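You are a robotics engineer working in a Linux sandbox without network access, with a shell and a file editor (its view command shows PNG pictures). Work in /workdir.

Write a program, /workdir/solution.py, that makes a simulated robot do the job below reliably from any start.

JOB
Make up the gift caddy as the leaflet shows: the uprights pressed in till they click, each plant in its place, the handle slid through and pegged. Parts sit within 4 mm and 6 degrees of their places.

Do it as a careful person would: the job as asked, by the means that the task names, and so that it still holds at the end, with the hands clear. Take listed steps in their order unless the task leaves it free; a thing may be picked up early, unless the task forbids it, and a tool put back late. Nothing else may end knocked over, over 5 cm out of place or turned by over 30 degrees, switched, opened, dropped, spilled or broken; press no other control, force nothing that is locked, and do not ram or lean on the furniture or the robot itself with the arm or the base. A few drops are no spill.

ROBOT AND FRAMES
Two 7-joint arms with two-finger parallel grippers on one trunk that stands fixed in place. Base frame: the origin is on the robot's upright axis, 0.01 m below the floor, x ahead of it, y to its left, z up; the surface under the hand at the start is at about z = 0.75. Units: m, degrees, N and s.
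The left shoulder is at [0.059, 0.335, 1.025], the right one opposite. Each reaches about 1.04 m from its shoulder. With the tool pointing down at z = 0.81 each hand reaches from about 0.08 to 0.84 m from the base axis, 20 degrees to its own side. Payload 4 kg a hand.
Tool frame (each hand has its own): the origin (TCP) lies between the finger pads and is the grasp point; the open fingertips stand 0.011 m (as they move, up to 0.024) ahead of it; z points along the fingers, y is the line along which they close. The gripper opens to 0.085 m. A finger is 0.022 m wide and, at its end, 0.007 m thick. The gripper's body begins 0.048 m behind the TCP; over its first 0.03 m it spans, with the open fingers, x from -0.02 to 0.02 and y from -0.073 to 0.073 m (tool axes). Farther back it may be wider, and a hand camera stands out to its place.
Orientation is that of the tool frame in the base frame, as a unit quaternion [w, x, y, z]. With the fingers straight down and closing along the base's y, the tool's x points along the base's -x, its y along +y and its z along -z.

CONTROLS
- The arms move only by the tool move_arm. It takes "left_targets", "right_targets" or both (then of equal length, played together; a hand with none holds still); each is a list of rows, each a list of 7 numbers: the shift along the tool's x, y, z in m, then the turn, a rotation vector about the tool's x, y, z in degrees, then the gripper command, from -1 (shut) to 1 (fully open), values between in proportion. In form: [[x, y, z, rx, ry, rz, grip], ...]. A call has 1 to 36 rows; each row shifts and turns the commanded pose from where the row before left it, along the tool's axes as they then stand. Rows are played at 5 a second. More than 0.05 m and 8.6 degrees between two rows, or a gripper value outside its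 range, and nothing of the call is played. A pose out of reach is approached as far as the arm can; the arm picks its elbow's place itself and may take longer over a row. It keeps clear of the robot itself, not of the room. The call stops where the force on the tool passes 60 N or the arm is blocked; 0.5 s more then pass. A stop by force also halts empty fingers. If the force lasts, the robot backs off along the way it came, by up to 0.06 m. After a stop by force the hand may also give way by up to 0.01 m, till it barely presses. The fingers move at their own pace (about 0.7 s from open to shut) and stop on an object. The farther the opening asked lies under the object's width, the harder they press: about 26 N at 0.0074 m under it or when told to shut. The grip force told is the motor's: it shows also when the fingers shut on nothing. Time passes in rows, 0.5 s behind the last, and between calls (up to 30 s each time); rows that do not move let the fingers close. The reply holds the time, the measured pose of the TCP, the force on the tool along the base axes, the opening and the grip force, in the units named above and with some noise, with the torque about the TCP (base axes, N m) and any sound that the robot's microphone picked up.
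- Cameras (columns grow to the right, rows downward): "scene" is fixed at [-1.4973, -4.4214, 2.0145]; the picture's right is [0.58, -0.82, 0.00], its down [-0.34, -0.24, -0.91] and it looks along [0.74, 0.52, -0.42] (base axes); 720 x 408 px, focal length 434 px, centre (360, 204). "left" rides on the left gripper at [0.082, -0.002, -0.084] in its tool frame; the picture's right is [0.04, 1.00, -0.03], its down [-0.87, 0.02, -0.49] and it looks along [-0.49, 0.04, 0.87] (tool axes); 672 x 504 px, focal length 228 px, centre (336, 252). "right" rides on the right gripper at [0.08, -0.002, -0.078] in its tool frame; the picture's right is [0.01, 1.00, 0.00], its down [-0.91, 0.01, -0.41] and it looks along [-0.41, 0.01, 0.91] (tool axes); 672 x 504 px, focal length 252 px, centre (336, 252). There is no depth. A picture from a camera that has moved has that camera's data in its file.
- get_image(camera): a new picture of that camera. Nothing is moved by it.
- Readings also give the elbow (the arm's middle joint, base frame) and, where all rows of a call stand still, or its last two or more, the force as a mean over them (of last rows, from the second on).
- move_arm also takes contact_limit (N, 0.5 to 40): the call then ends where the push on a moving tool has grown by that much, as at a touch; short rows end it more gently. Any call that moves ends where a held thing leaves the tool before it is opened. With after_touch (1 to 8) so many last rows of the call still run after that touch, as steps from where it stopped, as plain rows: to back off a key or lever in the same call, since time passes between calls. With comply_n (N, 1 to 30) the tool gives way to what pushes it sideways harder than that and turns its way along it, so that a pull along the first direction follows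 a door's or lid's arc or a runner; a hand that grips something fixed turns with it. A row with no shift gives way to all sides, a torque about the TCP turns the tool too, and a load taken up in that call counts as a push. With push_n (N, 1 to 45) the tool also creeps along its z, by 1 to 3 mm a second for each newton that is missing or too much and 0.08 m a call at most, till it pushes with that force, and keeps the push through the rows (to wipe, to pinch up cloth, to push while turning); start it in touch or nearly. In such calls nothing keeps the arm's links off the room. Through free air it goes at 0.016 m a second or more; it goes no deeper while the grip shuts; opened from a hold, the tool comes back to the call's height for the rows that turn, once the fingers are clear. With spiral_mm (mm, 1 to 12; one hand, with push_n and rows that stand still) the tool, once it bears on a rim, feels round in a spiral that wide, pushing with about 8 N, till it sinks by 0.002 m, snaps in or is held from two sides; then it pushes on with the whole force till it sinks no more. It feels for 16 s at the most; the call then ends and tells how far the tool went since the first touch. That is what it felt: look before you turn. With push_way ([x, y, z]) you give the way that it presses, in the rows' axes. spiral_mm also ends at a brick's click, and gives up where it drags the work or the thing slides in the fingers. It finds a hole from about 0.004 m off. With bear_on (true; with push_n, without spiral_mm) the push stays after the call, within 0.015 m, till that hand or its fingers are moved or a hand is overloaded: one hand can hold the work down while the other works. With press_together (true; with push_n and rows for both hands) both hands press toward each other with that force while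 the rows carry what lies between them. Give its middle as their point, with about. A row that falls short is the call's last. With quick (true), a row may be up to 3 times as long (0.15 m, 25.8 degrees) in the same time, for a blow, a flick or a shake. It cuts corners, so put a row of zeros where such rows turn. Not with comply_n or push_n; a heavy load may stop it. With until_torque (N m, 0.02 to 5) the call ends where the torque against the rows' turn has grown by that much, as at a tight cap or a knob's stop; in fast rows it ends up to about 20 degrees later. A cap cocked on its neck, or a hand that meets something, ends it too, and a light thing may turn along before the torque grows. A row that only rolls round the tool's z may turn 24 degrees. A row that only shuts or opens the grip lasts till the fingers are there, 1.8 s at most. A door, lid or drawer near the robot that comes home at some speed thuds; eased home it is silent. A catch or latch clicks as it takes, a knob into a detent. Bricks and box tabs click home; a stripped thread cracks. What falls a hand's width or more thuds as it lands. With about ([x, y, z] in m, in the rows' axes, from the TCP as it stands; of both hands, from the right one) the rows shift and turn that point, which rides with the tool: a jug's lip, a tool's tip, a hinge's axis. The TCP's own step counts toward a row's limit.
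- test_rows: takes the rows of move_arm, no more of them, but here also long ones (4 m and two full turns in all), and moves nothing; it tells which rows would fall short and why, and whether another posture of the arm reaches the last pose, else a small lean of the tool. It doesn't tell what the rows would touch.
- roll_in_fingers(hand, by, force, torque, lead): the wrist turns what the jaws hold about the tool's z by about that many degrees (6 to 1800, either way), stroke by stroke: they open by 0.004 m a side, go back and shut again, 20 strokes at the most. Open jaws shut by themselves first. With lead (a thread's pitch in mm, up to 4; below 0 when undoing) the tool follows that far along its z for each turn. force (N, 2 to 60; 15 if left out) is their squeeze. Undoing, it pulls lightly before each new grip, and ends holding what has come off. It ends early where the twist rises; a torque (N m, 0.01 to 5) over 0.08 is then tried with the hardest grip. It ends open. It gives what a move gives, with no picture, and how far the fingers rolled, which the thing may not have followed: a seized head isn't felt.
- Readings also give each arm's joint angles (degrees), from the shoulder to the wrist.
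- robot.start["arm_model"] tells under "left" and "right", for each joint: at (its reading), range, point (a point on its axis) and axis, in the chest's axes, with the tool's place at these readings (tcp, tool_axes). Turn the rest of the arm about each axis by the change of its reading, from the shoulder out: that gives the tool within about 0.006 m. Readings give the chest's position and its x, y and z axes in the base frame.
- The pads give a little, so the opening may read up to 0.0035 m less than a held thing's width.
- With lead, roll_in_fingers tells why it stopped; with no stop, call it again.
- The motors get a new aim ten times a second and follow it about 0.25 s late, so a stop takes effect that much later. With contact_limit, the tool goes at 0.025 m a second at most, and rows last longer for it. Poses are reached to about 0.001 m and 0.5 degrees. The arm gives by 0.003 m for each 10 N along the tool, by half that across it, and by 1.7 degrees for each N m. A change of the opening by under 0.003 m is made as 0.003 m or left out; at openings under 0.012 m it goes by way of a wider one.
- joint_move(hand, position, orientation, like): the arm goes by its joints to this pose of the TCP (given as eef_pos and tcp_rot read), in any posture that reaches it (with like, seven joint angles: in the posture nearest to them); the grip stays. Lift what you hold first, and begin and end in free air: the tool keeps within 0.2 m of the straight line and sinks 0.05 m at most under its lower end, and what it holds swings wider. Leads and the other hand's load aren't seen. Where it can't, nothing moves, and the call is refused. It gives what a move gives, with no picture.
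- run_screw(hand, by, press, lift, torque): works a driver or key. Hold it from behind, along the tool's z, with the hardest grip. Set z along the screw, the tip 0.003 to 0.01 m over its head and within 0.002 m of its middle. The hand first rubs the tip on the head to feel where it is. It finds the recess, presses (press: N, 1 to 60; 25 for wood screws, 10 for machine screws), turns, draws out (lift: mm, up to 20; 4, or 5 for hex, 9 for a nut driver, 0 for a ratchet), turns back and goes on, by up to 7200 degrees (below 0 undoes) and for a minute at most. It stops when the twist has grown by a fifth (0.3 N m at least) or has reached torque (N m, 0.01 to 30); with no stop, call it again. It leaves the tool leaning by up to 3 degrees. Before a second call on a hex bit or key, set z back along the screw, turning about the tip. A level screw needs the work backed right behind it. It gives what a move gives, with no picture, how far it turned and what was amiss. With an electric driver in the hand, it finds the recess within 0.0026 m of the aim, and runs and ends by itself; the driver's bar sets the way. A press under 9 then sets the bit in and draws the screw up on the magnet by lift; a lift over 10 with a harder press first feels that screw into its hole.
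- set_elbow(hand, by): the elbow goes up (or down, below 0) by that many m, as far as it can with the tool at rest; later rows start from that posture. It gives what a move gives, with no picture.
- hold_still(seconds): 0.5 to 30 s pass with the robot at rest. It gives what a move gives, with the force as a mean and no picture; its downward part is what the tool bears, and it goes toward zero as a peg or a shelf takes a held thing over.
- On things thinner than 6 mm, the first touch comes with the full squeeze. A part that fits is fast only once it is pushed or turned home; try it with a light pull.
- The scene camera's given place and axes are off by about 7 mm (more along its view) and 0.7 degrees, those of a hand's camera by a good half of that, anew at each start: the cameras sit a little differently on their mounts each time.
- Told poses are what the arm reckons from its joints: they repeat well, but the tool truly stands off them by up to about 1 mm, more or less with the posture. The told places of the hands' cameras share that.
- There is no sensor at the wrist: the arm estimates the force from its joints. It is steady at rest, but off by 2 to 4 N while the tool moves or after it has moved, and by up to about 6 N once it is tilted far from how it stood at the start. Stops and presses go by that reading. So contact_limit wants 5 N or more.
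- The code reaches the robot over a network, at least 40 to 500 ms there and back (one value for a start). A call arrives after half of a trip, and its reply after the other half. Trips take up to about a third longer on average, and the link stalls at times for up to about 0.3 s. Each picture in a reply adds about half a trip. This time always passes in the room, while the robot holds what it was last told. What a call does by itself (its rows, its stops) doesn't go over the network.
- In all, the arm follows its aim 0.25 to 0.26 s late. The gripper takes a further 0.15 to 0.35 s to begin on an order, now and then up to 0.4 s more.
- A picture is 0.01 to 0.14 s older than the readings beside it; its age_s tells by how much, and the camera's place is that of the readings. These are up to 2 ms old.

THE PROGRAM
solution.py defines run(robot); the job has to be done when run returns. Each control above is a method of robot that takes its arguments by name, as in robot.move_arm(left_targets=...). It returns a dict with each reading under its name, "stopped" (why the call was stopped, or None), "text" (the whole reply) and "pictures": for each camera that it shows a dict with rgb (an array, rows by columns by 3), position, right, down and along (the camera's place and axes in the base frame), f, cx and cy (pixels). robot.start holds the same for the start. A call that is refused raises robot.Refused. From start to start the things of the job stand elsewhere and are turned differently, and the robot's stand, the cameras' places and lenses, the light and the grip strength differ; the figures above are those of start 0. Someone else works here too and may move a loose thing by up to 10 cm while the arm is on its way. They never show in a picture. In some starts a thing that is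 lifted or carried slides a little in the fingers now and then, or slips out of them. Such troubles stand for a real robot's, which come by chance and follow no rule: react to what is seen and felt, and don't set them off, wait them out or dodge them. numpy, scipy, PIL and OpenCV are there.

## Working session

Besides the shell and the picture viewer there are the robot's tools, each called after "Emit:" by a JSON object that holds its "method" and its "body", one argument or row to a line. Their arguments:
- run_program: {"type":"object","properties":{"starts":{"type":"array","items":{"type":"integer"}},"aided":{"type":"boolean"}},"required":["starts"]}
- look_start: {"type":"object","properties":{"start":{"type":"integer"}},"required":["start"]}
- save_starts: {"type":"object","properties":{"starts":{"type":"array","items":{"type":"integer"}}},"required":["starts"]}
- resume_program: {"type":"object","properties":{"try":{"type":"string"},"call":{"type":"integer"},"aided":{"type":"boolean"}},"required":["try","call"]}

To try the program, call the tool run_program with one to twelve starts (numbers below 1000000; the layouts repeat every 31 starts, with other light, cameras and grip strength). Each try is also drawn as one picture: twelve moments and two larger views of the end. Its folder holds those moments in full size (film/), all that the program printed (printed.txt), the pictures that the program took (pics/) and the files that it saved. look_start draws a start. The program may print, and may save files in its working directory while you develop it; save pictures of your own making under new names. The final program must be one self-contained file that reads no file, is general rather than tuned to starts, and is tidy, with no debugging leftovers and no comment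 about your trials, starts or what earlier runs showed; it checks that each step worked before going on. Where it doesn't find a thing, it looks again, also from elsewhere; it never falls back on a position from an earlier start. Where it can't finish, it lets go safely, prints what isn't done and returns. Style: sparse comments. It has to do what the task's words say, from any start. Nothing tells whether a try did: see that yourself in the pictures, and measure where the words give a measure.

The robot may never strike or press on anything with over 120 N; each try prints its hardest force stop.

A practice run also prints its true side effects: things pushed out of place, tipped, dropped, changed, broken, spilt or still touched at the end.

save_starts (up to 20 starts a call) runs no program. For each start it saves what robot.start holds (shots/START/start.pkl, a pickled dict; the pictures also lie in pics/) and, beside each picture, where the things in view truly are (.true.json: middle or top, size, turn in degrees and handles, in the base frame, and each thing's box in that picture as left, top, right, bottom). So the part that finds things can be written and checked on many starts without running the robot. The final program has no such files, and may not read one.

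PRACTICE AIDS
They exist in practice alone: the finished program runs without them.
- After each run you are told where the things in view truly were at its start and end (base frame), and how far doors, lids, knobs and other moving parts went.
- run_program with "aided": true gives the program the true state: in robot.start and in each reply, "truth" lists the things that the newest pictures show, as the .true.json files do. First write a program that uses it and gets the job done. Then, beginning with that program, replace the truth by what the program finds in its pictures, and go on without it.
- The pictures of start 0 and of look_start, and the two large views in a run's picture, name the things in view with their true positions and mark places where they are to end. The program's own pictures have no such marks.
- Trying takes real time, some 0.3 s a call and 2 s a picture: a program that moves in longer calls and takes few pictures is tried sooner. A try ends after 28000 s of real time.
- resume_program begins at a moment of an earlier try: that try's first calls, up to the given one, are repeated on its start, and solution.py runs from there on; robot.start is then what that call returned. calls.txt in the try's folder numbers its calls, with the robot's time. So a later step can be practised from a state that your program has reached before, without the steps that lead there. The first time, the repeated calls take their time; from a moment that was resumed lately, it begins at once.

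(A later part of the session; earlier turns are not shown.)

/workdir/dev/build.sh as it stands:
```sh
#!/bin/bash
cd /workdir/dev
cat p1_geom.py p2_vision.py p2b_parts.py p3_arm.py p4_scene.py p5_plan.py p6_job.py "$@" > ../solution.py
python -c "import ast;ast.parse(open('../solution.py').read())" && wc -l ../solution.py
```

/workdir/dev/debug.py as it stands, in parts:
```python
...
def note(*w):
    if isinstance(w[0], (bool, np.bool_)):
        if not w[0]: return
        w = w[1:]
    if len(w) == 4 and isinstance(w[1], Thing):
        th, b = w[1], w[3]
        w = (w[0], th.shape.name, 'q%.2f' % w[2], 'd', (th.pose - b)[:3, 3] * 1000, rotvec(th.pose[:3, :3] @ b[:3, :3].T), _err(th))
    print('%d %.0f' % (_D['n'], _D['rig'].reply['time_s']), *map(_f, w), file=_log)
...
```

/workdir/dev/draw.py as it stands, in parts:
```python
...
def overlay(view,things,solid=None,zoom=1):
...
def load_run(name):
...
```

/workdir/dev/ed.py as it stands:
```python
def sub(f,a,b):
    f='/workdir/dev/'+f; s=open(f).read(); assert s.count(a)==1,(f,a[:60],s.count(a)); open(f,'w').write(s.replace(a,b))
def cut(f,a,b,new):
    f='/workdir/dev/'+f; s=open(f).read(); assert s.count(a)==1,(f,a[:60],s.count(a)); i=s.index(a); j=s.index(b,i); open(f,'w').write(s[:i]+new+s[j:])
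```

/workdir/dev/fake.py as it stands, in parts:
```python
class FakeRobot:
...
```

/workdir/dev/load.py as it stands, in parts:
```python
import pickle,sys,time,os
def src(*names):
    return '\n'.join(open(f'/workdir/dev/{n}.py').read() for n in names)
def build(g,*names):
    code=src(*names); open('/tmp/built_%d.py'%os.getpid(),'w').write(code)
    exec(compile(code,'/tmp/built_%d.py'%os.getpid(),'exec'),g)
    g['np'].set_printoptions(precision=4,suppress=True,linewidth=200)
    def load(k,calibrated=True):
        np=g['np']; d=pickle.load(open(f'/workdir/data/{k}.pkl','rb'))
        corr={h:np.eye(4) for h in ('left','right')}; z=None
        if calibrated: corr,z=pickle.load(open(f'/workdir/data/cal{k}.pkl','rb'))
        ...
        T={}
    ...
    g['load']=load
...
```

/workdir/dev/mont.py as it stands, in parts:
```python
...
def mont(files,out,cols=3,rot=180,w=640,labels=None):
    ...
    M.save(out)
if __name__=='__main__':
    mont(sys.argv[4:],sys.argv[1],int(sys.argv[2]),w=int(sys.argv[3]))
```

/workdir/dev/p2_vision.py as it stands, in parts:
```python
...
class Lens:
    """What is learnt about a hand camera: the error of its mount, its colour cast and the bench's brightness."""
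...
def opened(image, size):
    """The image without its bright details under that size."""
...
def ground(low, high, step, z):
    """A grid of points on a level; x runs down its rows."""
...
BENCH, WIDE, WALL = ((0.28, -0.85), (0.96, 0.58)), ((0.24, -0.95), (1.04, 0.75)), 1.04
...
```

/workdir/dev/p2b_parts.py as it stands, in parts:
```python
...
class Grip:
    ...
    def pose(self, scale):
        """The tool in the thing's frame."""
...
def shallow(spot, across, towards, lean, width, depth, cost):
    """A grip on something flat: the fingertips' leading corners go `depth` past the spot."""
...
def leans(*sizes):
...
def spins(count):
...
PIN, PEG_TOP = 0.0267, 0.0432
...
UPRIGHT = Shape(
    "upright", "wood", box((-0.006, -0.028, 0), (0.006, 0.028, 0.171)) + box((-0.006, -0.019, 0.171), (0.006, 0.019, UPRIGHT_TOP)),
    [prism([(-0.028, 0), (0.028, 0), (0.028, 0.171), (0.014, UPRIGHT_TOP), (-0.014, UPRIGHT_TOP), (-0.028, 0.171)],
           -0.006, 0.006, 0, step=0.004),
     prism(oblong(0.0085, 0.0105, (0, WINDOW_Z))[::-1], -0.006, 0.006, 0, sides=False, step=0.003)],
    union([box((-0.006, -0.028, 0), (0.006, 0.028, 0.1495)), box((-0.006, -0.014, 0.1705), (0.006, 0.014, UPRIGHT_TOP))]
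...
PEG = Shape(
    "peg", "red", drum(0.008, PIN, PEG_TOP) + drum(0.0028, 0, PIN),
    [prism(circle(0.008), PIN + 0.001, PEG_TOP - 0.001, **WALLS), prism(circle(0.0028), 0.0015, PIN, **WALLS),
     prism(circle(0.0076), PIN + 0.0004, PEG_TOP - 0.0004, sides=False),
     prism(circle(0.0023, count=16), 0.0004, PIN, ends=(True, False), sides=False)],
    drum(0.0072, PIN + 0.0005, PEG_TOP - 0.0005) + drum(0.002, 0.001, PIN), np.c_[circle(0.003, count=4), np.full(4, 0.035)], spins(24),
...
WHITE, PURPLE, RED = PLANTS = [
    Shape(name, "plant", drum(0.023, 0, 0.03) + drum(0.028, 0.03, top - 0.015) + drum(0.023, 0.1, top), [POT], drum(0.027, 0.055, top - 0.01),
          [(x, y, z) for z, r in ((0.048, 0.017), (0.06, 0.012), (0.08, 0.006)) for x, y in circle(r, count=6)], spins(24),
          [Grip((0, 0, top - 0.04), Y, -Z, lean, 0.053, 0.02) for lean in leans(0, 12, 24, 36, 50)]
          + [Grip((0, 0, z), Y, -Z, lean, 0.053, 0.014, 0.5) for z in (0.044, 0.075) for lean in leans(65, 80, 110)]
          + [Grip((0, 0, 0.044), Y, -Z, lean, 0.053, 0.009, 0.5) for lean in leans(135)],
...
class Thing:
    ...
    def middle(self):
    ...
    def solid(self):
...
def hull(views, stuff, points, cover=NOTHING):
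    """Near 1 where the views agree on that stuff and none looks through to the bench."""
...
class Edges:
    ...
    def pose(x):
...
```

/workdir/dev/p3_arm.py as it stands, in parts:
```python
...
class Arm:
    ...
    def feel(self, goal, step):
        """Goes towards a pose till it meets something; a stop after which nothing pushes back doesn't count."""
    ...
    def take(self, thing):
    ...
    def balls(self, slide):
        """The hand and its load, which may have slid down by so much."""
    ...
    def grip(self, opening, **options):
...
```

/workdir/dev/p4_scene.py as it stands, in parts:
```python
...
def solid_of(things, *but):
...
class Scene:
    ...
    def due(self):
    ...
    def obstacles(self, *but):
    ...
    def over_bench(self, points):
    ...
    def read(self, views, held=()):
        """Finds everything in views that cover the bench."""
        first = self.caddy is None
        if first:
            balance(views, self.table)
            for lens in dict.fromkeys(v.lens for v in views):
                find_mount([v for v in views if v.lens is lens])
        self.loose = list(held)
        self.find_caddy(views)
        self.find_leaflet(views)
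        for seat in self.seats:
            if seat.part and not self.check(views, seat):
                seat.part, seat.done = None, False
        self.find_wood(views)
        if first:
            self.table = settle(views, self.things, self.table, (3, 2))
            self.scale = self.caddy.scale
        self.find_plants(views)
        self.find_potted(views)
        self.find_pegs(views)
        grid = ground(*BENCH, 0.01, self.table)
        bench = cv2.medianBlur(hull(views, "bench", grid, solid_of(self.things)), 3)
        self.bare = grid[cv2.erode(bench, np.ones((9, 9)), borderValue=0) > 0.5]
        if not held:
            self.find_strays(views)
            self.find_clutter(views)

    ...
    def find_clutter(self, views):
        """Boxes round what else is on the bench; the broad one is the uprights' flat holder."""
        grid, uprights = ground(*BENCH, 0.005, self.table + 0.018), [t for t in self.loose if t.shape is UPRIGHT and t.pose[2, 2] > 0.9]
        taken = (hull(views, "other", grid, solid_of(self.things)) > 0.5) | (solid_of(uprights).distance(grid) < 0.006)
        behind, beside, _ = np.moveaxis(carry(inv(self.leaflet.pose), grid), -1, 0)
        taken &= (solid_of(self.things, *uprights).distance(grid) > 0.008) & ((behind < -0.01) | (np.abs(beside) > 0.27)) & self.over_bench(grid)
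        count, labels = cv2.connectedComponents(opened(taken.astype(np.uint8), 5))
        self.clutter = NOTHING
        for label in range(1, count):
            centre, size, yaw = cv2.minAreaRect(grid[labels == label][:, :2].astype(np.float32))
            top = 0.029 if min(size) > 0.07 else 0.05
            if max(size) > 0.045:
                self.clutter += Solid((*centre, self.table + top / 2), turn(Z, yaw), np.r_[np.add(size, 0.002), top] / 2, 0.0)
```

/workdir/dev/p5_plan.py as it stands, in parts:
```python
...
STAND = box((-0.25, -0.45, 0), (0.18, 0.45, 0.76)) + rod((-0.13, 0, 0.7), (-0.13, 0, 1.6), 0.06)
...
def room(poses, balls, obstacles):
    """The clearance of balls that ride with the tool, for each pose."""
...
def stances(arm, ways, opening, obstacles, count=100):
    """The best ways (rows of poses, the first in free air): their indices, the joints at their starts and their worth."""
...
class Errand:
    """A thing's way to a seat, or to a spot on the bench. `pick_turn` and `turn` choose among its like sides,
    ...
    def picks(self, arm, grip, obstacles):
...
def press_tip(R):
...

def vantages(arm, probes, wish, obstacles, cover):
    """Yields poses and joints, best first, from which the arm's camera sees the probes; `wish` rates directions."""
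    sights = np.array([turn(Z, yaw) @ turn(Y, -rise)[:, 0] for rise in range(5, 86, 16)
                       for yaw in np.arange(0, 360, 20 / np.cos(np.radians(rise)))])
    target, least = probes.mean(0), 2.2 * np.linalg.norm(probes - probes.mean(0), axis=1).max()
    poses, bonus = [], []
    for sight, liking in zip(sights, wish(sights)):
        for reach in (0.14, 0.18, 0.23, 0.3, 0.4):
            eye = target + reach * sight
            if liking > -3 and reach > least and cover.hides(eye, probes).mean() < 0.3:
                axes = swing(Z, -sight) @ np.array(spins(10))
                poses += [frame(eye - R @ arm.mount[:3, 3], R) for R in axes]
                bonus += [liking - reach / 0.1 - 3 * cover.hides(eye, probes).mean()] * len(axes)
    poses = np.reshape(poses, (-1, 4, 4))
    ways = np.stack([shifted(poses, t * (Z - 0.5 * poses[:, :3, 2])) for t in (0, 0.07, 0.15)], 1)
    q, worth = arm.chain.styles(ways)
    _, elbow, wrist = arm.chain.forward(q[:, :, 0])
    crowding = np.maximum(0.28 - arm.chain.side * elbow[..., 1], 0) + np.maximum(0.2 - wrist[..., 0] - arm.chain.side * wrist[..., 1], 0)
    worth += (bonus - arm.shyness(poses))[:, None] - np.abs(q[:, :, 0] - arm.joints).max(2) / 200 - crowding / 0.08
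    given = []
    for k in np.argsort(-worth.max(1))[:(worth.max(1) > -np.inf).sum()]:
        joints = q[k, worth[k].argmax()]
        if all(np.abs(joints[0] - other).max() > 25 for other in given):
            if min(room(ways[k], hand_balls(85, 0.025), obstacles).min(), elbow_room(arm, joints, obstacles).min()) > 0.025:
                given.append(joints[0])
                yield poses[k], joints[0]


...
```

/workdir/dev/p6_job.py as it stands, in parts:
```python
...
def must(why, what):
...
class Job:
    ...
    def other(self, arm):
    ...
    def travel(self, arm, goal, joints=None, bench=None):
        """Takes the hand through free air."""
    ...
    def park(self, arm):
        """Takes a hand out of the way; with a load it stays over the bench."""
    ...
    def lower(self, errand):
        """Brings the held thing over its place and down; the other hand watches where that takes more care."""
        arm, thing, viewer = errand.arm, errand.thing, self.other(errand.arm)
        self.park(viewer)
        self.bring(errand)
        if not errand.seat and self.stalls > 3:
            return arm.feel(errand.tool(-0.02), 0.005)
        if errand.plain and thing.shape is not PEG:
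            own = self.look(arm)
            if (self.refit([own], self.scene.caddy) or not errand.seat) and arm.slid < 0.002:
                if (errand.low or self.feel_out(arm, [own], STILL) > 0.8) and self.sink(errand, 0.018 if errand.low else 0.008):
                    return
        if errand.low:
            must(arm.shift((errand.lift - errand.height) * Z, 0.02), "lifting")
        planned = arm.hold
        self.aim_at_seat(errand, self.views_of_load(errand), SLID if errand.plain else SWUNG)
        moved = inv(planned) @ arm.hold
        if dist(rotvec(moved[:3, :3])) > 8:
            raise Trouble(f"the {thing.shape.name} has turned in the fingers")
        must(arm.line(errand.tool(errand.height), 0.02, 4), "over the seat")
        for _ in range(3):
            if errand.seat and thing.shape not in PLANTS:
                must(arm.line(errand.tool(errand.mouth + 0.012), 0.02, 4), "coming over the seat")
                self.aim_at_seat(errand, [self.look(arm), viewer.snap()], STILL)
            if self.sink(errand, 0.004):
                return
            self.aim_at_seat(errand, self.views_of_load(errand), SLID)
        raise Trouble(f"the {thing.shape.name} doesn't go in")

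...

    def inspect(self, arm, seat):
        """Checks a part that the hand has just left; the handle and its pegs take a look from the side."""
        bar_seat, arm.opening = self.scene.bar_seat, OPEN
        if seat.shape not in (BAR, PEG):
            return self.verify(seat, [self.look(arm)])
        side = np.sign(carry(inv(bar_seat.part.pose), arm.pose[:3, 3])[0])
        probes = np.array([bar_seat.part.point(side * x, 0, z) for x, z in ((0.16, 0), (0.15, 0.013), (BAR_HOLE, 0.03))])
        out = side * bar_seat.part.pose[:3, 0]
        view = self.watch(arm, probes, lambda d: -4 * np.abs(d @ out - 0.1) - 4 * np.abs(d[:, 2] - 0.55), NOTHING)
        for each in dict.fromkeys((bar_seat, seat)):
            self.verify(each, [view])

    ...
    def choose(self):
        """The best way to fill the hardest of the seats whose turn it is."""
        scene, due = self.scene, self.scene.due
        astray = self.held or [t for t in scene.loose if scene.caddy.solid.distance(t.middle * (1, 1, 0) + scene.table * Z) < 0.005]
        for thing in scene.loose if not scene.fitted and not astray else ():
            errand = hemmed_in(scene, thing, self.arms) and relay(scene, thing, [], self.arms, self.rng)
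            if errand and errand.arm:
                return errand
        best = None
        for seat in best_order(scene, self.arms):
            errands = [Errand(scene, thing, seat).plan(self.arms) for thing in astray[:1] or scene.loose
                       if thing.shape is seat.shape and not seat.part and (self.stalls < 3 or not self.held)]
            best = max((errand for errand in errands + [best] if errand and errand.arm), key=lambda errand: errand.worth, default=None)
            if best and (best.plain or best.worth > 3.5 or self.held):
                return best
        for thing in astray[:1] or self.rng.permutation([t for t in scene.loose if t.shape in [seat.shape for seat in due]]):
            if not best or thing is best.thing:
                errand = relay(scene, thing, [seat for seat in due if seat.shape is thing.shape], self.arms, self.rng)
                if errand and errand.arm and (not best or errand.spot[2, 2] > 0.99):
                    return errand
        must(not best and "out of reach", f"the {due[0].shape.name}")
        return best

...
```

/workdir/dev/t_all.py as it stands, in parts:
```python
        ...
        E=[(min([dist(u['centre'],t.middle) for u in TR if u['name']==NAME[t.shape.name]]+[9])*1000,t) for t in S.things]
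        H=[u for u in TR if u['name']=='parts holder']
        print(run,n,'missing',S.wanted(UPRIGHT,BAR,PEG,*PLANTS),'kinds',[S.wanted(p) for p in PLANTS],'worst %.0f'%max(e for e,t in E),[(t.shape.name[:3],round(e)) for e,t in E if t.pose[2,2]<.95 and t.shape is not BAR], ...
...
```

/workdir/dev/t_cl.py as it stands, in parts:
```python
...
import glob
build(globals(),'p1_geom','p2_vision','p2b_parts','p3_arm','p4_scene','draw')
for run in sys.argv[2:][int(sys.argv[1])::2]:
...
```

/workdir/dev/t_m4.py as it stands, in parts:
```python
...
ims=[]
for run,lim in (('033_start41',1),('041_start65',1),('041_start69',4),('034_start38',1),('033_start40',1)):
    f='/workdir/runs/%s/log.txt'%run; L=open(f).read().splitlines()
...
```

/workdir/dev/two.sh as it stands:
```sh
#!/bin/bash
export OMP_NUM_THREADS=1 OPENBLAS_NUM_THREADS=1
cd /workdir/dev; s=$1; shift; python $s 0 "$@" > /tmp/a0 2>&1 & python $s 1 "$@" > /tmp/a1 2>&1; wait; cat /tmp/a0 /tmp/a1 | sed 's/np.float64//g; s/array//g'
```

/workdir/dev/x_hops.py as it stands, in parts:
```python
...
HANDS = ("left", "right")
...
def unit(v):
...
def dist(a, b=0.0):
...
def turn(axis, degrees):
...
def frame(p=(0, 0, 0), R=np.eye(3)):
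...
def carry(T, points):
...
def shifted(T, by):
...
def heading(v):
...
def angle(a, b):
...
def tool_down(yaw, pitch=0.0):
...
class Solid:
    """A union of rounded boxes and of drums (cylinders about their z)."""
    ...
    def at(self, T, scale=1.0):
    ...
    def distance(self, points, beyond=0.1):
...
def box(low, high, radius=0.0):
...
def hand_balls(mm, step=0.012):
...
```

View /tmp/m.png

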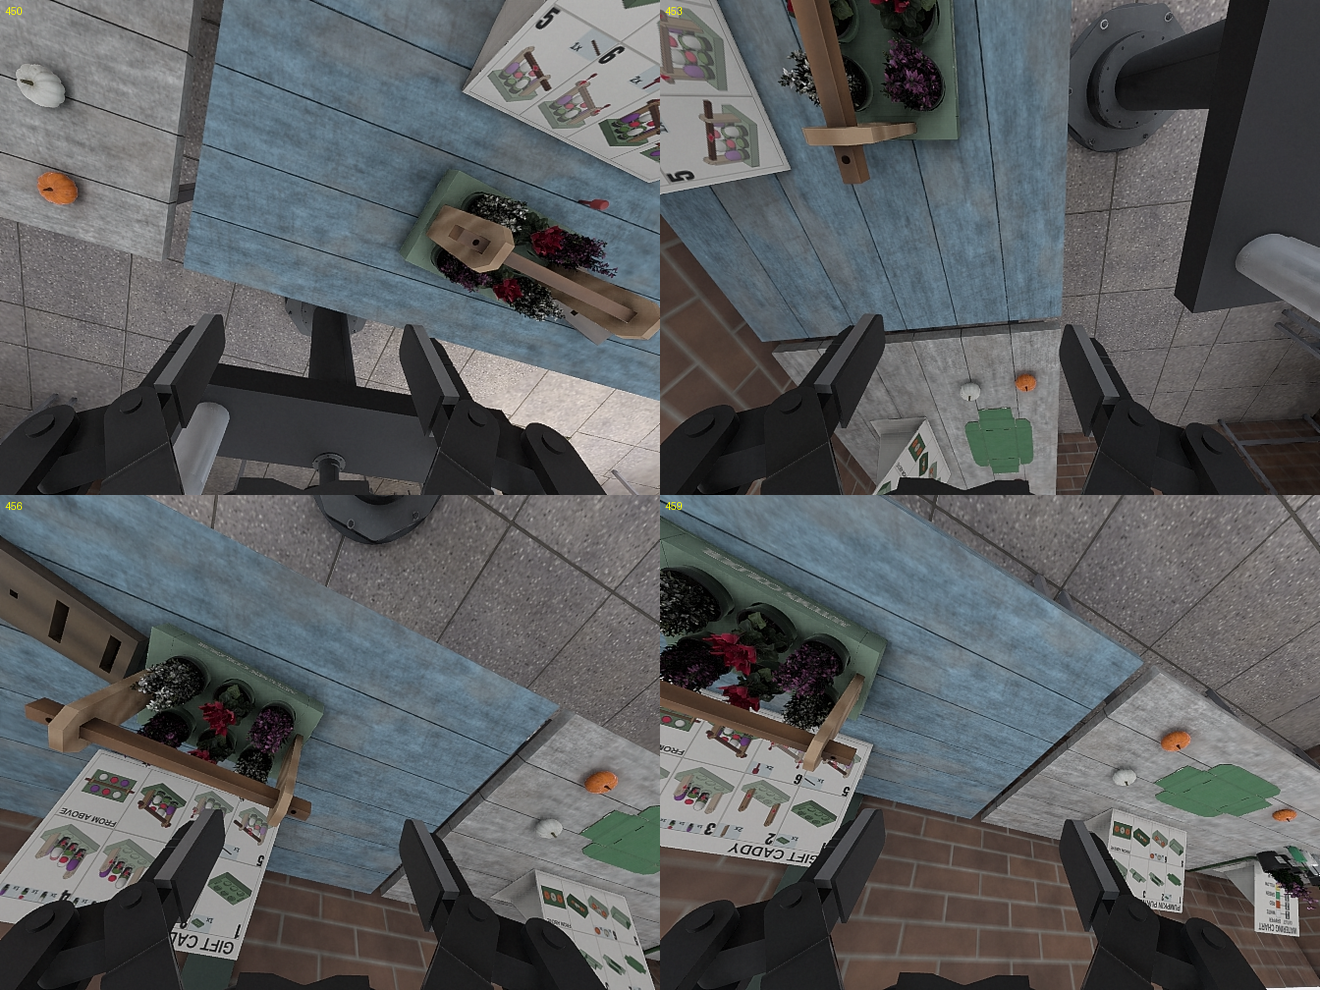

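```bash
cd /workdir/dev; cat > t_sh.py <<'E'
from load import *
from mont import mont
build(globals(),'p1_geom','p2_vision','p2b_parts','p3_arm','p4_scene','p5_plan','p6_job','draw','fake')
def survey(run,n):
    R=load_run(run); K=sorted(R); i=K.index(n); V=[R[k] for k in K[i-12:i+1]]; S=V[-1].scene; S.read(V); return V,S
if __name__=='__main__':
    V,S=survey('041_start78',584); J=Job(FakeRobot()); J.scene=S
    print([(t.shape.name,t.middle.round(3),t.pose[:3,2].round(2)) for t in S.loose])
    print(S.clutter.centre,S.clutter.half)
    mont([overlay(v,S.loose,S.clutter) for v in V[4:7]],'/tmp/m.png',2,w=660,rot=0)
    for th in S.loose:
        ob=S.obstacles(th)+STAND; E=Errand(S,th)
        print([(g.lean,round(E.picks(J.arms[1],g,ob)[2].max(initial=-9),1)) for g in th.shape.grips])
        print('clear',(S.clutter.distance(th.solid.balls(0.003)[0])).min())
E
python t_sh.py | sed 's/np.float64//g'
```

```text
[('peg', array([ 0.683, -0.772,  0.746]), array([-0.97, -0.23, -0.06]))]
[[ 0.5632 -0.3847  0.7507]
 [ 0.7093 -0.7877  0.7612]] [[0.1195 0.0533 0.0145]
 [0.0636 0.0281 0.025 ]]
[(0, (-9.0)), (0, (-9.0)), (0, (-9.0)), (-12, (-9.0)), (12, (-9.0)), (-12, (-9.0)), (12, (-9.0)), (-12, (-9.0)), (12, (-9.0)), (-24, (-9.0)), (24, (-9.0)), (-24, (-9.0)), (24, (-9.0)), (-24, (-9.0)), (24, (-9.0)), (-35, (-9.0)), (35, (-9.0)), (-35, (-9.0)), (35, (-9.0)), (-35, (-9.0)), (35, (-9.0)), (-45, (-9.0)), (45, (-9.0)), (-45, (-9.0)), (45, (-9.0)), (-45, (-9.0)), (45, (-9.0)), (-58, (-9.0)), (58, (-9.0)), (-58, (-9.0)), (58, (-9.0)), (-58, (-9.0)), (58, (-9.0)), (45, (-9.0)), (-45, (-9.0)), (58, (-9.0)), (-58, (-9.0)), (70, (-9.0)), (-70, (-9.0)), (0, (-9.0)), (0, (-9.0)), (-25, (-9.0)), (25, (-9.0)), (25, (-9.0)), (-25, (-9.0))]
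clear -0.010196275690411226
```

View /tmp/m.png

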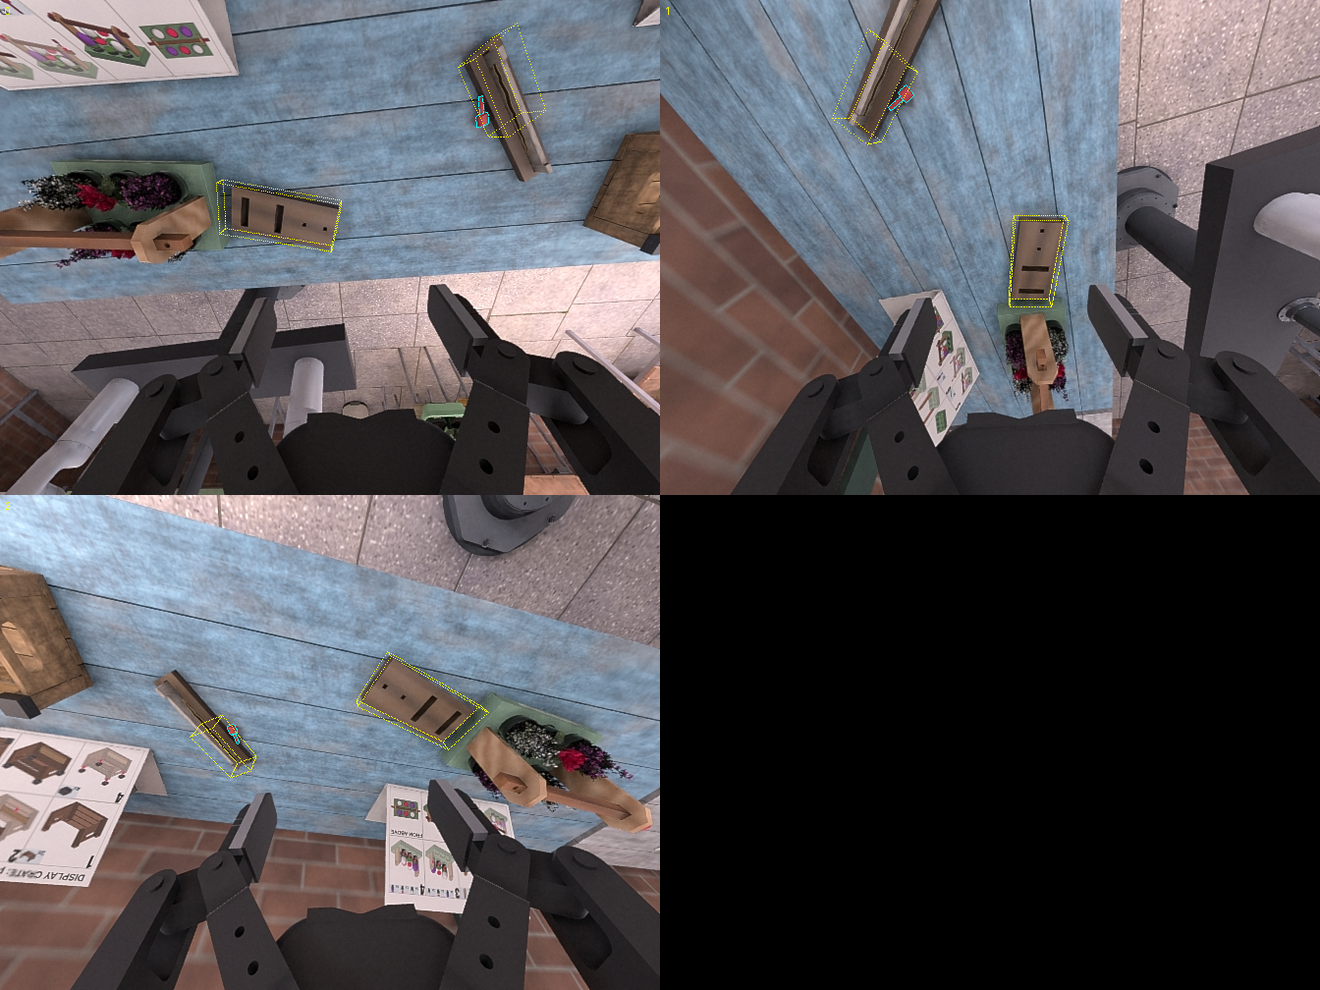

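```bash
cd /workdir/dev; python - <<'E'
from ed import *
sub('p4_scene.py',"grid = ground(*BENCH, 0.01, self.table)","grid = ground(*WIDE, 0.01, self.table)")
sub('p4_scene.py',"grid, uprights = ground(*BENCH, 0.005,","grid, uprights = ground(*WIDE, 0.005,")
E
cat > t_sh2.py <<'E'
from t_sh import *
V,S=survey('041_start78',584); J=Job(FakeRobot()); J.scene=S
print(S.clutter.centre,S.clutter.half, S.bare.min(0), S.bare.max(0))
mont([overlay(v,S.loose,S.clutter) for v in V[4:6]],'/tmp/m.png',2,w=660,rot=0)
th=S.loose[0]; ob=S.obstacles(th)+STAND; rng=np.random.default_rng(1)
sets={'old':[g for g in PEG.grips if g.spot[0]>0.004 or abs(g.lean)>40],
 'zoff':[shallow((0,0,z),s*Y,X,l,0.016,0.005,2) for z in (0.026,0.046) for s in (1,-1) for l in leans(0,25)],
 'len':[shallow((0,y,PEG_TOP/2),s*Z,X,l,PEG_TOP,0.005,2) for y in leans(0.008) for s in (1,-1) for l in leans(0,25)],
 'diag':[shallow((0,y,PEG_TOP/2),turn(X,a)@Z*s,X,l,PEG_TOP,0.005,2) for y in leans(0.008) for a in leans(30) for s in (1,-1) for l in leans(0,25)]}
def rate():
    E=Errand(S,th); return [max(E.picks(a,g,ob)[2].max(initial=-9) for a in J.arms for g in G) for G in sets.values()]
print(np.round(rate(),1), S.clutter.distance(th.solid.balls(0.003)[0]).min())
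rows=[]
while len(rows)<80:
    th.pose=frame((rng.uniform(.38,.9),rng.uniform(-.85,.4),S.table),turn(Z,rng.uniform(0,360)))@frame(PEG.rests[1][:3,3]*S.scale,PEG.rests[1][:3,:3])
    P,r=th.solid.balls(0.004); c=((solid_of(S.things,th)+S.clutter+S.leaflet.solid).distance(P)-r).min()
    if not -0.002<c<0.004: continue
    w=rate(); rows.append(w)
    if max(w)==-9: print((th.middle[:2]*1000).round(),round(heading(th.pose[:3,2])),round(c*1000,1))
ok=np.array(rows)>-9; print(ok.mean(0), np.logical_or.accumulate(ok,1).mean(0), (ok[:,0]|ok[:,2]).mean())
E
time python t_sh2.py | sed 's/np.float64//g'
```

```text
[[ 0.5632 -0.3847  0.7507]
 [ 0.6606 -0.8169  0.7612]] [[0.1195 0.0533 0.0145]
 [0.1207 0.0294 0.025 ]] [ 0.38   -0.91    0.7362] [0.99   0.36   0.7362]
[-9. -9. -9. -9.] -0.011792762227148926
[ 847. -321.] 32 2.7
[ 855. -208.] -71 2.7
[876. -17.] -70 0.0
[876.   7.] 76 2.4
[822. -90.] 171 1.1
[739. -99.] 53 -1.7
[887. -12.] -41 1.0
[ 744. -828.] 84 1.3
[ 870. -149.] 115 2.5
[ 600. -460.] 55 -0.6
[ 846. -195.] 36 -2.0
[ 667. -325.] 116 1.6
[628.   7.] 156 -1.6
[ 670. -311.] 23 2.7
[862. -83.] -85 -1.9
[ 498. -512.] 41 -1.5
[ 724. -830.] 3 1.8
[ 860. -227.] 135 -1.3
[ 823. -386.] 74 -0.6
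[758. -52.] -59 3.1
[759. -54.] 138 -1.9
[ 522. -320.] 86 -0.9
[ 852. -282.] 116 2.0
[748. -45.] -85 0.9
[ 864. -187.] -43 1.4
[ 685. -304.] 136 0.8
[ 729. -178.] 103 0.2
[740. -72.] 75 -1.7
[876. -17.] 62 1.1
[870. -58.] -97 1.6
[ 719. -204.] -100 3.7
[ 782. -781.] -75 1.1
[0.1    0.275  0.3125 0.35  ] [0.1    0.2875 0.525  0.6   ] 0.4
real	2m21.891s
user	2m34.893s
sys	0m0.645s
```

View /tmp/m.png

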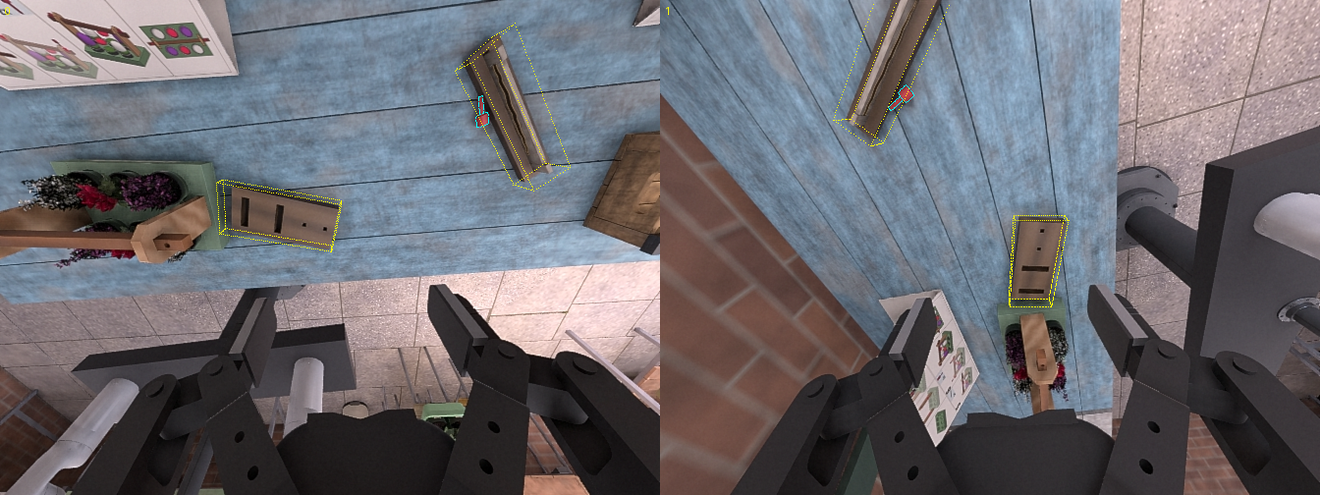

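```bash
cd /workdir/dev; cat > t_cl2.py <<'E'
from t_sh import *
import glob
def boxes(S,V,thr,z):
    grid, uprights = ground(*WIDE, 0.005, S.table + z), [t for t in S.loose if t.shape is UPRIGHT and t.pose[2, 2] > 0.9]
    taken = (hull(V, "other", grid, solid_of(S.things)) > thr) | (solid_of(uprights).distance(grid) < 0.006)
    behind, beside, _ = np.moveaxis(carry(inv(S.leaflet.pose), grid), -1, 0)
    taken &= (solid_of(S.things, *uprights).distance(grid) > 0.008) & ((behind < -0.01) | (np.abs(beside) > 0.27)) & S.over_bench(grid)
    count, labels = cv2.connectedComponents(opened(taken.astype(np.uint8), 5))
    return [grid[labels==l][:,:2] for l in range(1,count)]
for run,n in [('041_start78',584),('041_start78',459),('041_start78',0),('041_start41',0),('041_start65',0),('041_start65',-1),('041_start69',0),('041_start71',-1),('033_start50',0),('033_start50',-1),('041_start74',0),('041_start74',-1)][int(sys.argv[1])::2]:
    R=load_run(run); K=sorted(R); i={0:12,-1:len(K)-1}.get(n) or K.index(n); V=[R[k] for k in K[i-12:i+1]]; S=V[-1].scene
    if not n:
        Ls={h:Lens() for h in HANDS}
        for v in V: v.lens=Ls[v.d['hand']]
    S.read(V); TR={t['name']:t for v in V for t in v.d['truth'] if t['name'] in('parts holder','slat holder')}
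    out=[]
    for thr,z in ((.5,.018),(.75,.018),(.75,.012)):
        B=boxes(S,V,thr,z); o=[]
        for t in TR.values():
            b=min(B,key=lambda b:dist(b.mean(0),t['centre'][:2]))
            if dist(b.mean(0),t['centre'][:2])>.06: o.append('none'); continue
            c,s,y=cv2.minAreaRect(b.astype(np.float32)); m=np.sqrt(12*np.linalg.eigvalsh(np.cov(b.T)))[::-1]
            o.append('%d,%d/%d,%d'%tuple(np.round(np.r_[np.sort(s)[::-1]-t['size'][:2],m-t['size'][:2]]*1000)))
        out.append(str(len(B))+': '+' '.join(o))
    print(run[4:],n,list(TR)[0][0],' | '.join(out),flush=True); del R
E
./two.sh t_cl2.py
```

```text
start78 584 p 2: 28,11/20,5 -3,11/-10,6 | 2: 27,10/19,4 -3,11/-9,5 | 2: 29,11/21,4 1,10/-1,6
start78 0 p 2: 30,9/20,4 -3,16/-11,8 | 2: 28,7/19,3 -3,12/-11,6 | 2: 29,10/21,3 1,13/-4,8
start65 0 p 2: 13,4/8,2 | 2: 13,2/8,1 | 2: 8,2/7,1
start69 0 p 2: 23,3/20,0 | 2: 21,2/18,-1 | 2: 22,3/20,0
start50 0 p 2: 6,7/3,4 | 2: 4,5/0,1 | 2: 5,8/0,3
start74 0 p 3: 6,5/4,4 | 3: 4,5/2,3 | 3: 5,5/3,4
start78 459 p 2: 28,11/20,6 -1,16/-8,6 | 2: 27,9/19,4 -6,10/-9,5 | 2: 28,11/20,4 -1,13/-3,7
start41 0 p 3: 17,9/15,8 | 3: 15,7/12,6 | 3: 12,4/11,6
start65 -1 p 2: 6,3/4,2 | 2: 5,1/3,0 | 2: 7,3/5,1
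start71 -1 p 2: 24,4/17,4 | 2: 18,0/13,2 | 2: 18,0/14,3
start50 -1 p 2: 5,5/1,3 | 2: 5,3/-1,1 | 2: 4,5/0,3
start74 -1 p 3: 5,4/4,4 | 3: 4,3/3,3 | 3: 4,4/3,3
```

```bash
cd /workdir/dev; python - <<'E'
from ed import *
sub('p4_scene.py','solid_of(self.things)) > 0.5) | (solid_of(uprights)','solid_of(self.things)) > 0.7) | (solid_of(uprights)')
sub('p4_scene.py','''            centre, size, yaw = cv2.minAreaRect(grid[labels == label][:, :2].astype(np.float32))
            top = 0.029 if min(size) > 0.07 else 0.05
            if max(size) > 0.045:
                self.clutter += Solid((*centre, self.table + top / 2), turn(Z, yaw), np.r_[np.add(size, 0.002), top] / 2, 0.0)
''','''            spots = grid[labels == label][:, :2]
            variance, axes = np.linalg.eigh(np.cov(spots.T))
            half = np.sqrt(3 * variance) + 0.0005
            if half[1] > 0.022:
                block = box((*-half, 0), (*half, 0.029 if half[0] > 0.035 else 0.05))
                self.clutter += block.at(frame((*spots.mean(0), self.table), turn(Z, heading(axes[:, 0]))))
''')
E
cat > t_sh3.py <<'E'
from t_sh import *
V,S=survey(*[('041_start78',310),('041_start65',473)][int(sys.argv[1])]); J=Job(FakeRobot()); J.scene=S; del V
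S.loose=[t for t in S.loose if t.shape not in PLANTS]
th=Thing(WHITE,frame(),S.scale); S.loose.append(th); ob=S.obstacles(th)+STAND; rng=np.random.default_rng(1)
def rate():
    E=Errand(S,th); return any(len(E.picks(a,g,ob)[2]) for a in J.arms for g in WHITE.grips[::-1])
for lo,hi in ((-.004,.004),(.004,.02),(.02,1)):
    rows=[];bad=[]
    while len(rows)<50:
        th.pose=frame((rng.uniform(.38,.98),rng.uniform(-.8,.4),S.table),turn(Z,rng.uniform(0,360)))@frame(WHITE.rests[1][:3,3]*S.scale,WHITE.rests[1][:3,:3])
        P,r=th.solid.balls(0.008); c=((solid_of(S.things,th)+S.clutter+S.leaflet.solid).distance(P)-r).min()
        b,y,_=carry(inv(S.leaflet.pose),th.middle)
        if not lo<c<hi or (b>0 and abs(y)<.22): continue
        rows.append(rate())
        if not rows[-1]: bad.append('%d,%d/%d'%(*th.middle[:2]*100,heading(th.pose[:3,2])))
    print(lo,hi,np.mean(rows),S.caddy.pose[:2,3].round(2),*bad)
E
time ./two.sh t_sh3.py
```

```text
-0.004 0.004 0.66 [ 0.63 -0.14] 82,-72/-120 83,-42/-49 57,3/13 81,-21/103 88,4/-107 70,-72/37 81,-20/62 84,-77/-165 91,2/34 62,-45/-123 91,4/14 84,-43/-45 85,2/-116 60,4/-160 82,-10/-100 87,3/-133 58,-52/-146
0.004 0.02 0.8 [ 0.63 -0.14] 86,8/94 81,-9/-101 80,-67/58 89,3/-170 45,-42/-104 81,-74/70 79,-5/-67 62,3/177 77,-4/81 87,-44/-19
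0.02 1 0.9 [ 0.63 -0.14] 89,31/-86 87,-62/76 96,-77/-129 91,25/63 92,-55/102
-0.004 0.004 0.7 [ 0.73 -0.16] 95,-42/-27 96,7/14 89,-3/111 65,-35/-8 74,-49/-84 85,-20/-98 89,-31/-126 89,-42/-105 84,-69/51 87,2/58 89,-30/127 91,-41/88 88,-6/78 89,-17/-38 86,1/-109
0.004 0.02 0.8 [ 0.73 -0.16] 87,3/-133 95,7/-153 97,4/105 87,-23/86 94,8/104 89,-49/-108 91,-49/65 87,2/75 88,-73/156 88,-73/164
0.02 1 1.0 [ 0.73 -0.16]
real	1m10.119s
user	1m53.405s
sys	0m1.058s
```

```bash
cd /workdir/dev; python - <<'E'
from ed import *
sub('p5_plan.py','''def vantages(''','''def sweep_stance(scene, thing, arms, rng):
    """The arm, poses and first joints with which shut fingertips push a thing to where it is easier to take."""
    points, radii = thing.solid.balls(0.006)
    others, obstacles = solid_of(scene.things, thing) + scene.clutter + scene.leaflet.solid, scene.obstacles(thing) + STAND
    pushes = np.array(spins(24))[:, None, :, 0] * np.linspace(0, 0.15, 16)[:, None]
    gaps, spots = (others.distance(points + pushes[:, :, None]) - radii).min(2), thing.middle + pushes
    gains = 3 * np.minimum(gaps, 0.04) - np.linalg.norm(spots - spots.clip((0.5, -0.5, 0), (0.65, 0.25, 2)), axis=2)
    gains[~np.logical_and.accumulate(gaps > min(gaps[0, 0], 0) - 0.004, 1) | (spots[..., 0] < min(thing.middle[0], 0.45))] = -np.inf
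    axes = np.array([tool_down(yaw, pitch) for yaw in range(0, 360, 15) for pitch in leans(0, 15, 30, 45, 60)])
    spot = np.r_[thing.middle[:2], points[:, 2].min() + min(0.3 * np.ptp(points[:, 2]), 0.015)]
    tips = np.array([frame(spot - R @ press_tip(R), R) for R in axes])
    for k in np.argsort(rng.uniform(0, 0.03, 24) - gains.max(1)):
        push, starts = pushes[k, gains[k].argmax()], tips
        if dist(push) > 0.025:
            for _ in range(40):
                near = np.minimum(*(room(shifted(starts, up * Z), hand_balls(0), thing.solid) for up in (0, 0.03))) < 0.004
                starts = shifted(starts, -0.005 * np.outer(near, unit(push)))
            ways = np.stack([shifted(starts, t * push + up * Z) for t, up in ((0, 0.1), (0, 0.05), (0, 0), (0.3, 0), (0.7, 0), (1, 0), (1, 0.1))], 1)
            options = [(worth + axes[way, 2, 2] * -3, arm, ways[way], joints) for arm in arms
                       for way, joints, worth in zip(*stances(arm, ways, 0.0, obstacles, 1000))]
            if options:
                return max(options, key=lambda option: option[0])[1:]
    return None, None, None


def vantages(''')
E
cat > t_sh4.py <<'E'
from t_sh import *
shape={'w':WHITE,'p':PEG}[sys.argv[2]]
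V,S=survey(*([('041_start78',310),('041_start65',473)] if shape is WHITE else [('041_start78',584),('041_start78',459)])[int(sys.argv[1])]); J=Job(FakeRobot()); J.scene=S; del V
S.loose=[t for t in S.loose if t.shape not in (PEG,*PLANTS)]
th=Thing(shape,frame(),S.scale); S.loose.append(th); ob=S.obstacles(th)+STAND; rng=np.random.default_rng(int(sys.argv[1])); r2=np.random.default_rng(5)
G=[g for g in shape.grips if (abs(g.lean)>45 if shape is WHITE else g.axes[0,2]>.3)]
def rate():
    E=Errand(S,th); return any(len(E.picks(a,g,ob)[2]) for a in J.arms for g in G[::-1])
rows=[]
while len(rows)<25:
    th.pose=frame((rng.uniform(.38,.98),rng.uniform(-.8,.4),S.table),turn(Z,rng.uniform(0,360)))@frame(shape.rests[1][:3,3]*S.scale,shape.rests[1][:3,:3])
    P,r=th.solid.balls(0.008); c=((solid_of(S.things,th)+S.clutter+S.leaflet.solid).distance(P)-r).min()
    b,y,_=carry(inv(S.leaflet.pose),th.middle)
    if c<-.002 or (c>.004 and rng.random()>.05) or (b>0 and abs(y)<.22) or rate(): continue
    o='%d,%d/%d'%(*th.middle[:2]*100,heading(th.pose[:3,2])); ok=False; t0=time.time()
    for _ in range(4):
        arm,W,q=sweep_stance(S,th,J.arms,r2)
        if not arm: o+=' X'; break
        d=(W[-1]-W[0])[:3,3]; th.pose=shifted(th.pose,d); o+=' >%d,%d p%d'%(*d[:2]*100,angle(W[0,:3,2],-Z))
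        ok=rate()
        if ok: break
    rows.append(ok); print(o,'ok'*ok,'t%.0f'%(time.time()-t0),end='; ')
print('\n',np.mean(rows))
E
time ./two.sh t_sh4.py w;  time ./two.sh t_sh4.py p
```

```text
Still running in the background as job /tmp/bash_jobs.1000/894a5dd5d171 (pid 5578).
```

```bash
cat /tmp/bash_jobs.1000/894a5dd5d171/stdout
```

```text
81,-17/-68 >-3,-14 p30 ok t34; 87,26/-98 >-14,-3 p45 ok t3; 88,11/-92 >-15,0 p45 ok t3; 89,-45/-83 >-10,10 p60 >-3,-14 p30 ok t46; 48,-32/63 X  t0; 95,-76/45 >4,6 p60 X  t66; 66,-36/76 X  t28; 87,9/75 >-12,7 p45 ok t9; 95,-63/100 >0,14 p60 >-2,9 p60 X  t73; 89,5/97 >-11,-6 p60 ok t20; 79,-28/-92 >-3,-14 p30 ok t29; 89,15/-108 >-15,0 p45 ok t3; 79,-80/-111 >1,5 p45 >4,-2 p45 >3,14 p45 >-3,13 p60  t79; 90,-52/79 >-14,3 p45 ok t3; 93,19/115 >-7,-7 p60 ok t22; 93,7/71 >-10,-10 p60 >-2,-1 p60 ok t38; 95,3/30 >4,-4 p60 X  t67; 63,3/-18 >-14,3 p30 ok t33; 78,-33/87 >-3,-14 p30 ok t12; 95,-51/-83 >-3,13 p60 X  t51; 79,-10/84 >-3,-14 p45 ok t3; 81,-71/-123 >-3,14 p45 ok t6; 86,-42/-77 >-10,10 p60 ok t28; 87,14/91 >-14,3 p45 ok t3; 76,-9/-107 X  t23; 
 0.68
96,7/14 >-6,-11 p60 ok t39; 87,-46/-102 >-9,5 p60 ok t3; 89,-43/-54 >0,-8 p60 ok t27; 86,-74/-42 >7,0 p60 ok t29; 89,-28/-172 >0,2 p60 X  t19; 88,-38/108 >0,-13 p30 ok t21; 61,-25/-75 >-3,14 p0 ok t3; 86,-12/-92 X  t3; 89,-49/-108 >-9,-2 p45 ok t6; 95,25/52 >-7,-12 p60 ok t21; 88,-41/102 >-14,3 p45 ok t21; 95,-40/-150 X  t63; 91,-44/-111 >-7,7 p60 ok t29; 90,-42/-50 >2,-8 p60 ok t30; 89,-37/139 >-1,4 p60 ok t32; 88,-41/89 >-14,3 p45 ok t18; 84,-28/71 X  t9; 95,-44/-17 >-7,12 p60 ok t40; 87,-14/-101 X  t8; 92,10/-78 >-7,-4 p60 ok t22; 86,-20/75 X  t5; 90,-21/-168 X  t11; 74,-48/86 >3,-11 p15 ok t32; 61,-27/101 >-4,6 p0 ok t3; 73,1/-10 >-14,3 p45 ok t9; 
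 0.72
78,-36/-61 >-10,-10 p30 ok t6; 94,-56/4 >-14,3 p60 ok t2; 72,-15/61 X  t31; 87,27/-98 >-15,0 p30 ok t2; 83,-45/96 >-14,3 p30 ok t2; 93,11/-40 >-15,0 p45 ok t2; 50,-32/-62 >-5,-3 p15 ok t19; 72,-72/21 >-14,3 p60 ok t16; 64,-79/-158 X  t25; 80,-14/79 >-4,-4 p30 >-3,-14 p45 ok t8; 85,-53/-58 >-14,3 p30 ok t2; 89,24/63 >-14,-3 p45 ok t2; 86,2/35 >-14,3 p45 >-7,0 p15 ok t5; 62,-43/-174 >1,-6 p15 ok t5; 52,-6/-107 >-2,-4 p30 X  t4; 82,-14/56 >-3,-14 p30 ok t25; 80,-13/169 >-4,-6 p30 >-7,-12 p45 ok t6; 90,16/-108 >-14,-3 p45 >-10,0 p15 ok t4; 53,-31/71 X  t23; 84,0/51 >-6,-11 p45 X  t14; 85,-58/25 >-12,7 p45 ok t2; 90,-53/79 >-14,3 p45 >-10,6 p15 ok t4; 64,-37/-154 >0,-10 p15 ok t2; 73,-16/174 X  t29; 79,-37/104 >-3,12 p30 >-7,-12 p15 ok t23; 
 0.76
49,-22/-41 >-2,8 p30 ok t3; 81,-41/69 >-15,0 p45 ok t4; 65,1/-95 >-13,3 p45 ok t8; 52,-13/-27 >-6,-10 p60 ok t21; 52,-21/90 X  t32; 83,-50/-85 >-15,0 p30 ok t2; 75,-9/176 X  t33; 74,-70/30 >-7,12 p30 ok t2; 66,-33/-153 >0,-10 p15 ok t5; 68,-75/-1 >10,5 p60 ok t21; 91,-59/32 >-14,3 p45 ok t2; 82,-18/-117 X  t43; 95,25/52 >-14,-3 p45 >-14,-3 p30 ok t4; 80,-34/-26 X  t41; 87,-48/-67 >-15,0 p45 ok t2; 96,37/118 >-14,-3 p45 ok t2; 75,-72/-86 >-10,10 p45 ok t4; 76,-55/87 >-12,7 p15 ok t2; 58,2/26 >-8,-5 p45 ok t16; 66,-31/6 X  t24; 90,13/-144 >-14,-3 p45 >-12,0 p15 ok t4; 67,-72/32 >-3,14 p15 ok t2; 74,-28/-38 >-7,-12 p15 ok t2; 86,-74/39 >-7,12 p45 >-10,10 p30 ok t4; 84,-9/-6 X  t45; 
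 0.76
```

```bash
cd /workdir/dev; python - <<'E'
from ed import *
sub('p6_job.py','''        for thing in astray[:1] or self.rng.permutation([t for t in scene.loose if t.shape in [seat.shape for seat in due]]):
''','''        awkward = astray[:1] or list(self.rng.permutation([t for t in scene.loose if t.shape in [seat.shape for seat in due]]))
        for thing in awkward:
''')
sub('p6_job.py','''        must(not best and "out of reach", f"the {due[0].shape.name}")
''','''        if not best and awkward and not self.held and self.stalls > 1:
            self.sweep(awkward[0])
        must(not best and ("no way to take it" if awkward else "not found"), f"the {(awkward or due)[0].shape.name}")
''')
sub('p6_job.py','''    def inspect(self, arm, seat):''','''    def sweep(self, thing):
        """Pushes a thing that no grip reaches out into the open."""
        arm, way, joints = sweep_stance(self.scene, thing, self.arms, self.rng)
        must(not arm and "out of reach", f"the {thing.shape.name}")
        note("SWEEP", arm.name, way[2, :3, 3] * 1000, (way[-1] - way[0])[:3, 3] * 1000, angle(way[0, :3, 2], -Z))
        self.park(self.other(arm))
        self.travel(arm, way[0], joints)
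        arm.grip(0.0)
        arm.feel(way[2], 0.005)
        must(dist(arm.pose[:3, 3], way[2, :3, 3]) > 0.005 and "something is in the way", f"reaching behind the {thing.shape.name}")
        arm.feel(way[-2], 0.003)
        arm.haven = shifted(arm.pose, 0.1 * Z)

    def inspect(self, arm, seat):''')
sub('p6_job.py','''        if not errand.seat and self.stalls > 3:
''','''        if not errand.seat and (self.stalls > 3 or errand.spot[2, 2] < 0.9):
''')
E
./build.sh debug.py; sed -n 495,500p ../runs/041_start78/calls.txt | cut -c1-150
```

```text
2293 ../solution.py
495 1021.0 s joint_move
496 1023.2 s move_arm
497 1023.4 s get_image
498 1050.0 s joint_move
499 1054.5 s joint_move
500 1059.0 s joint_move
```

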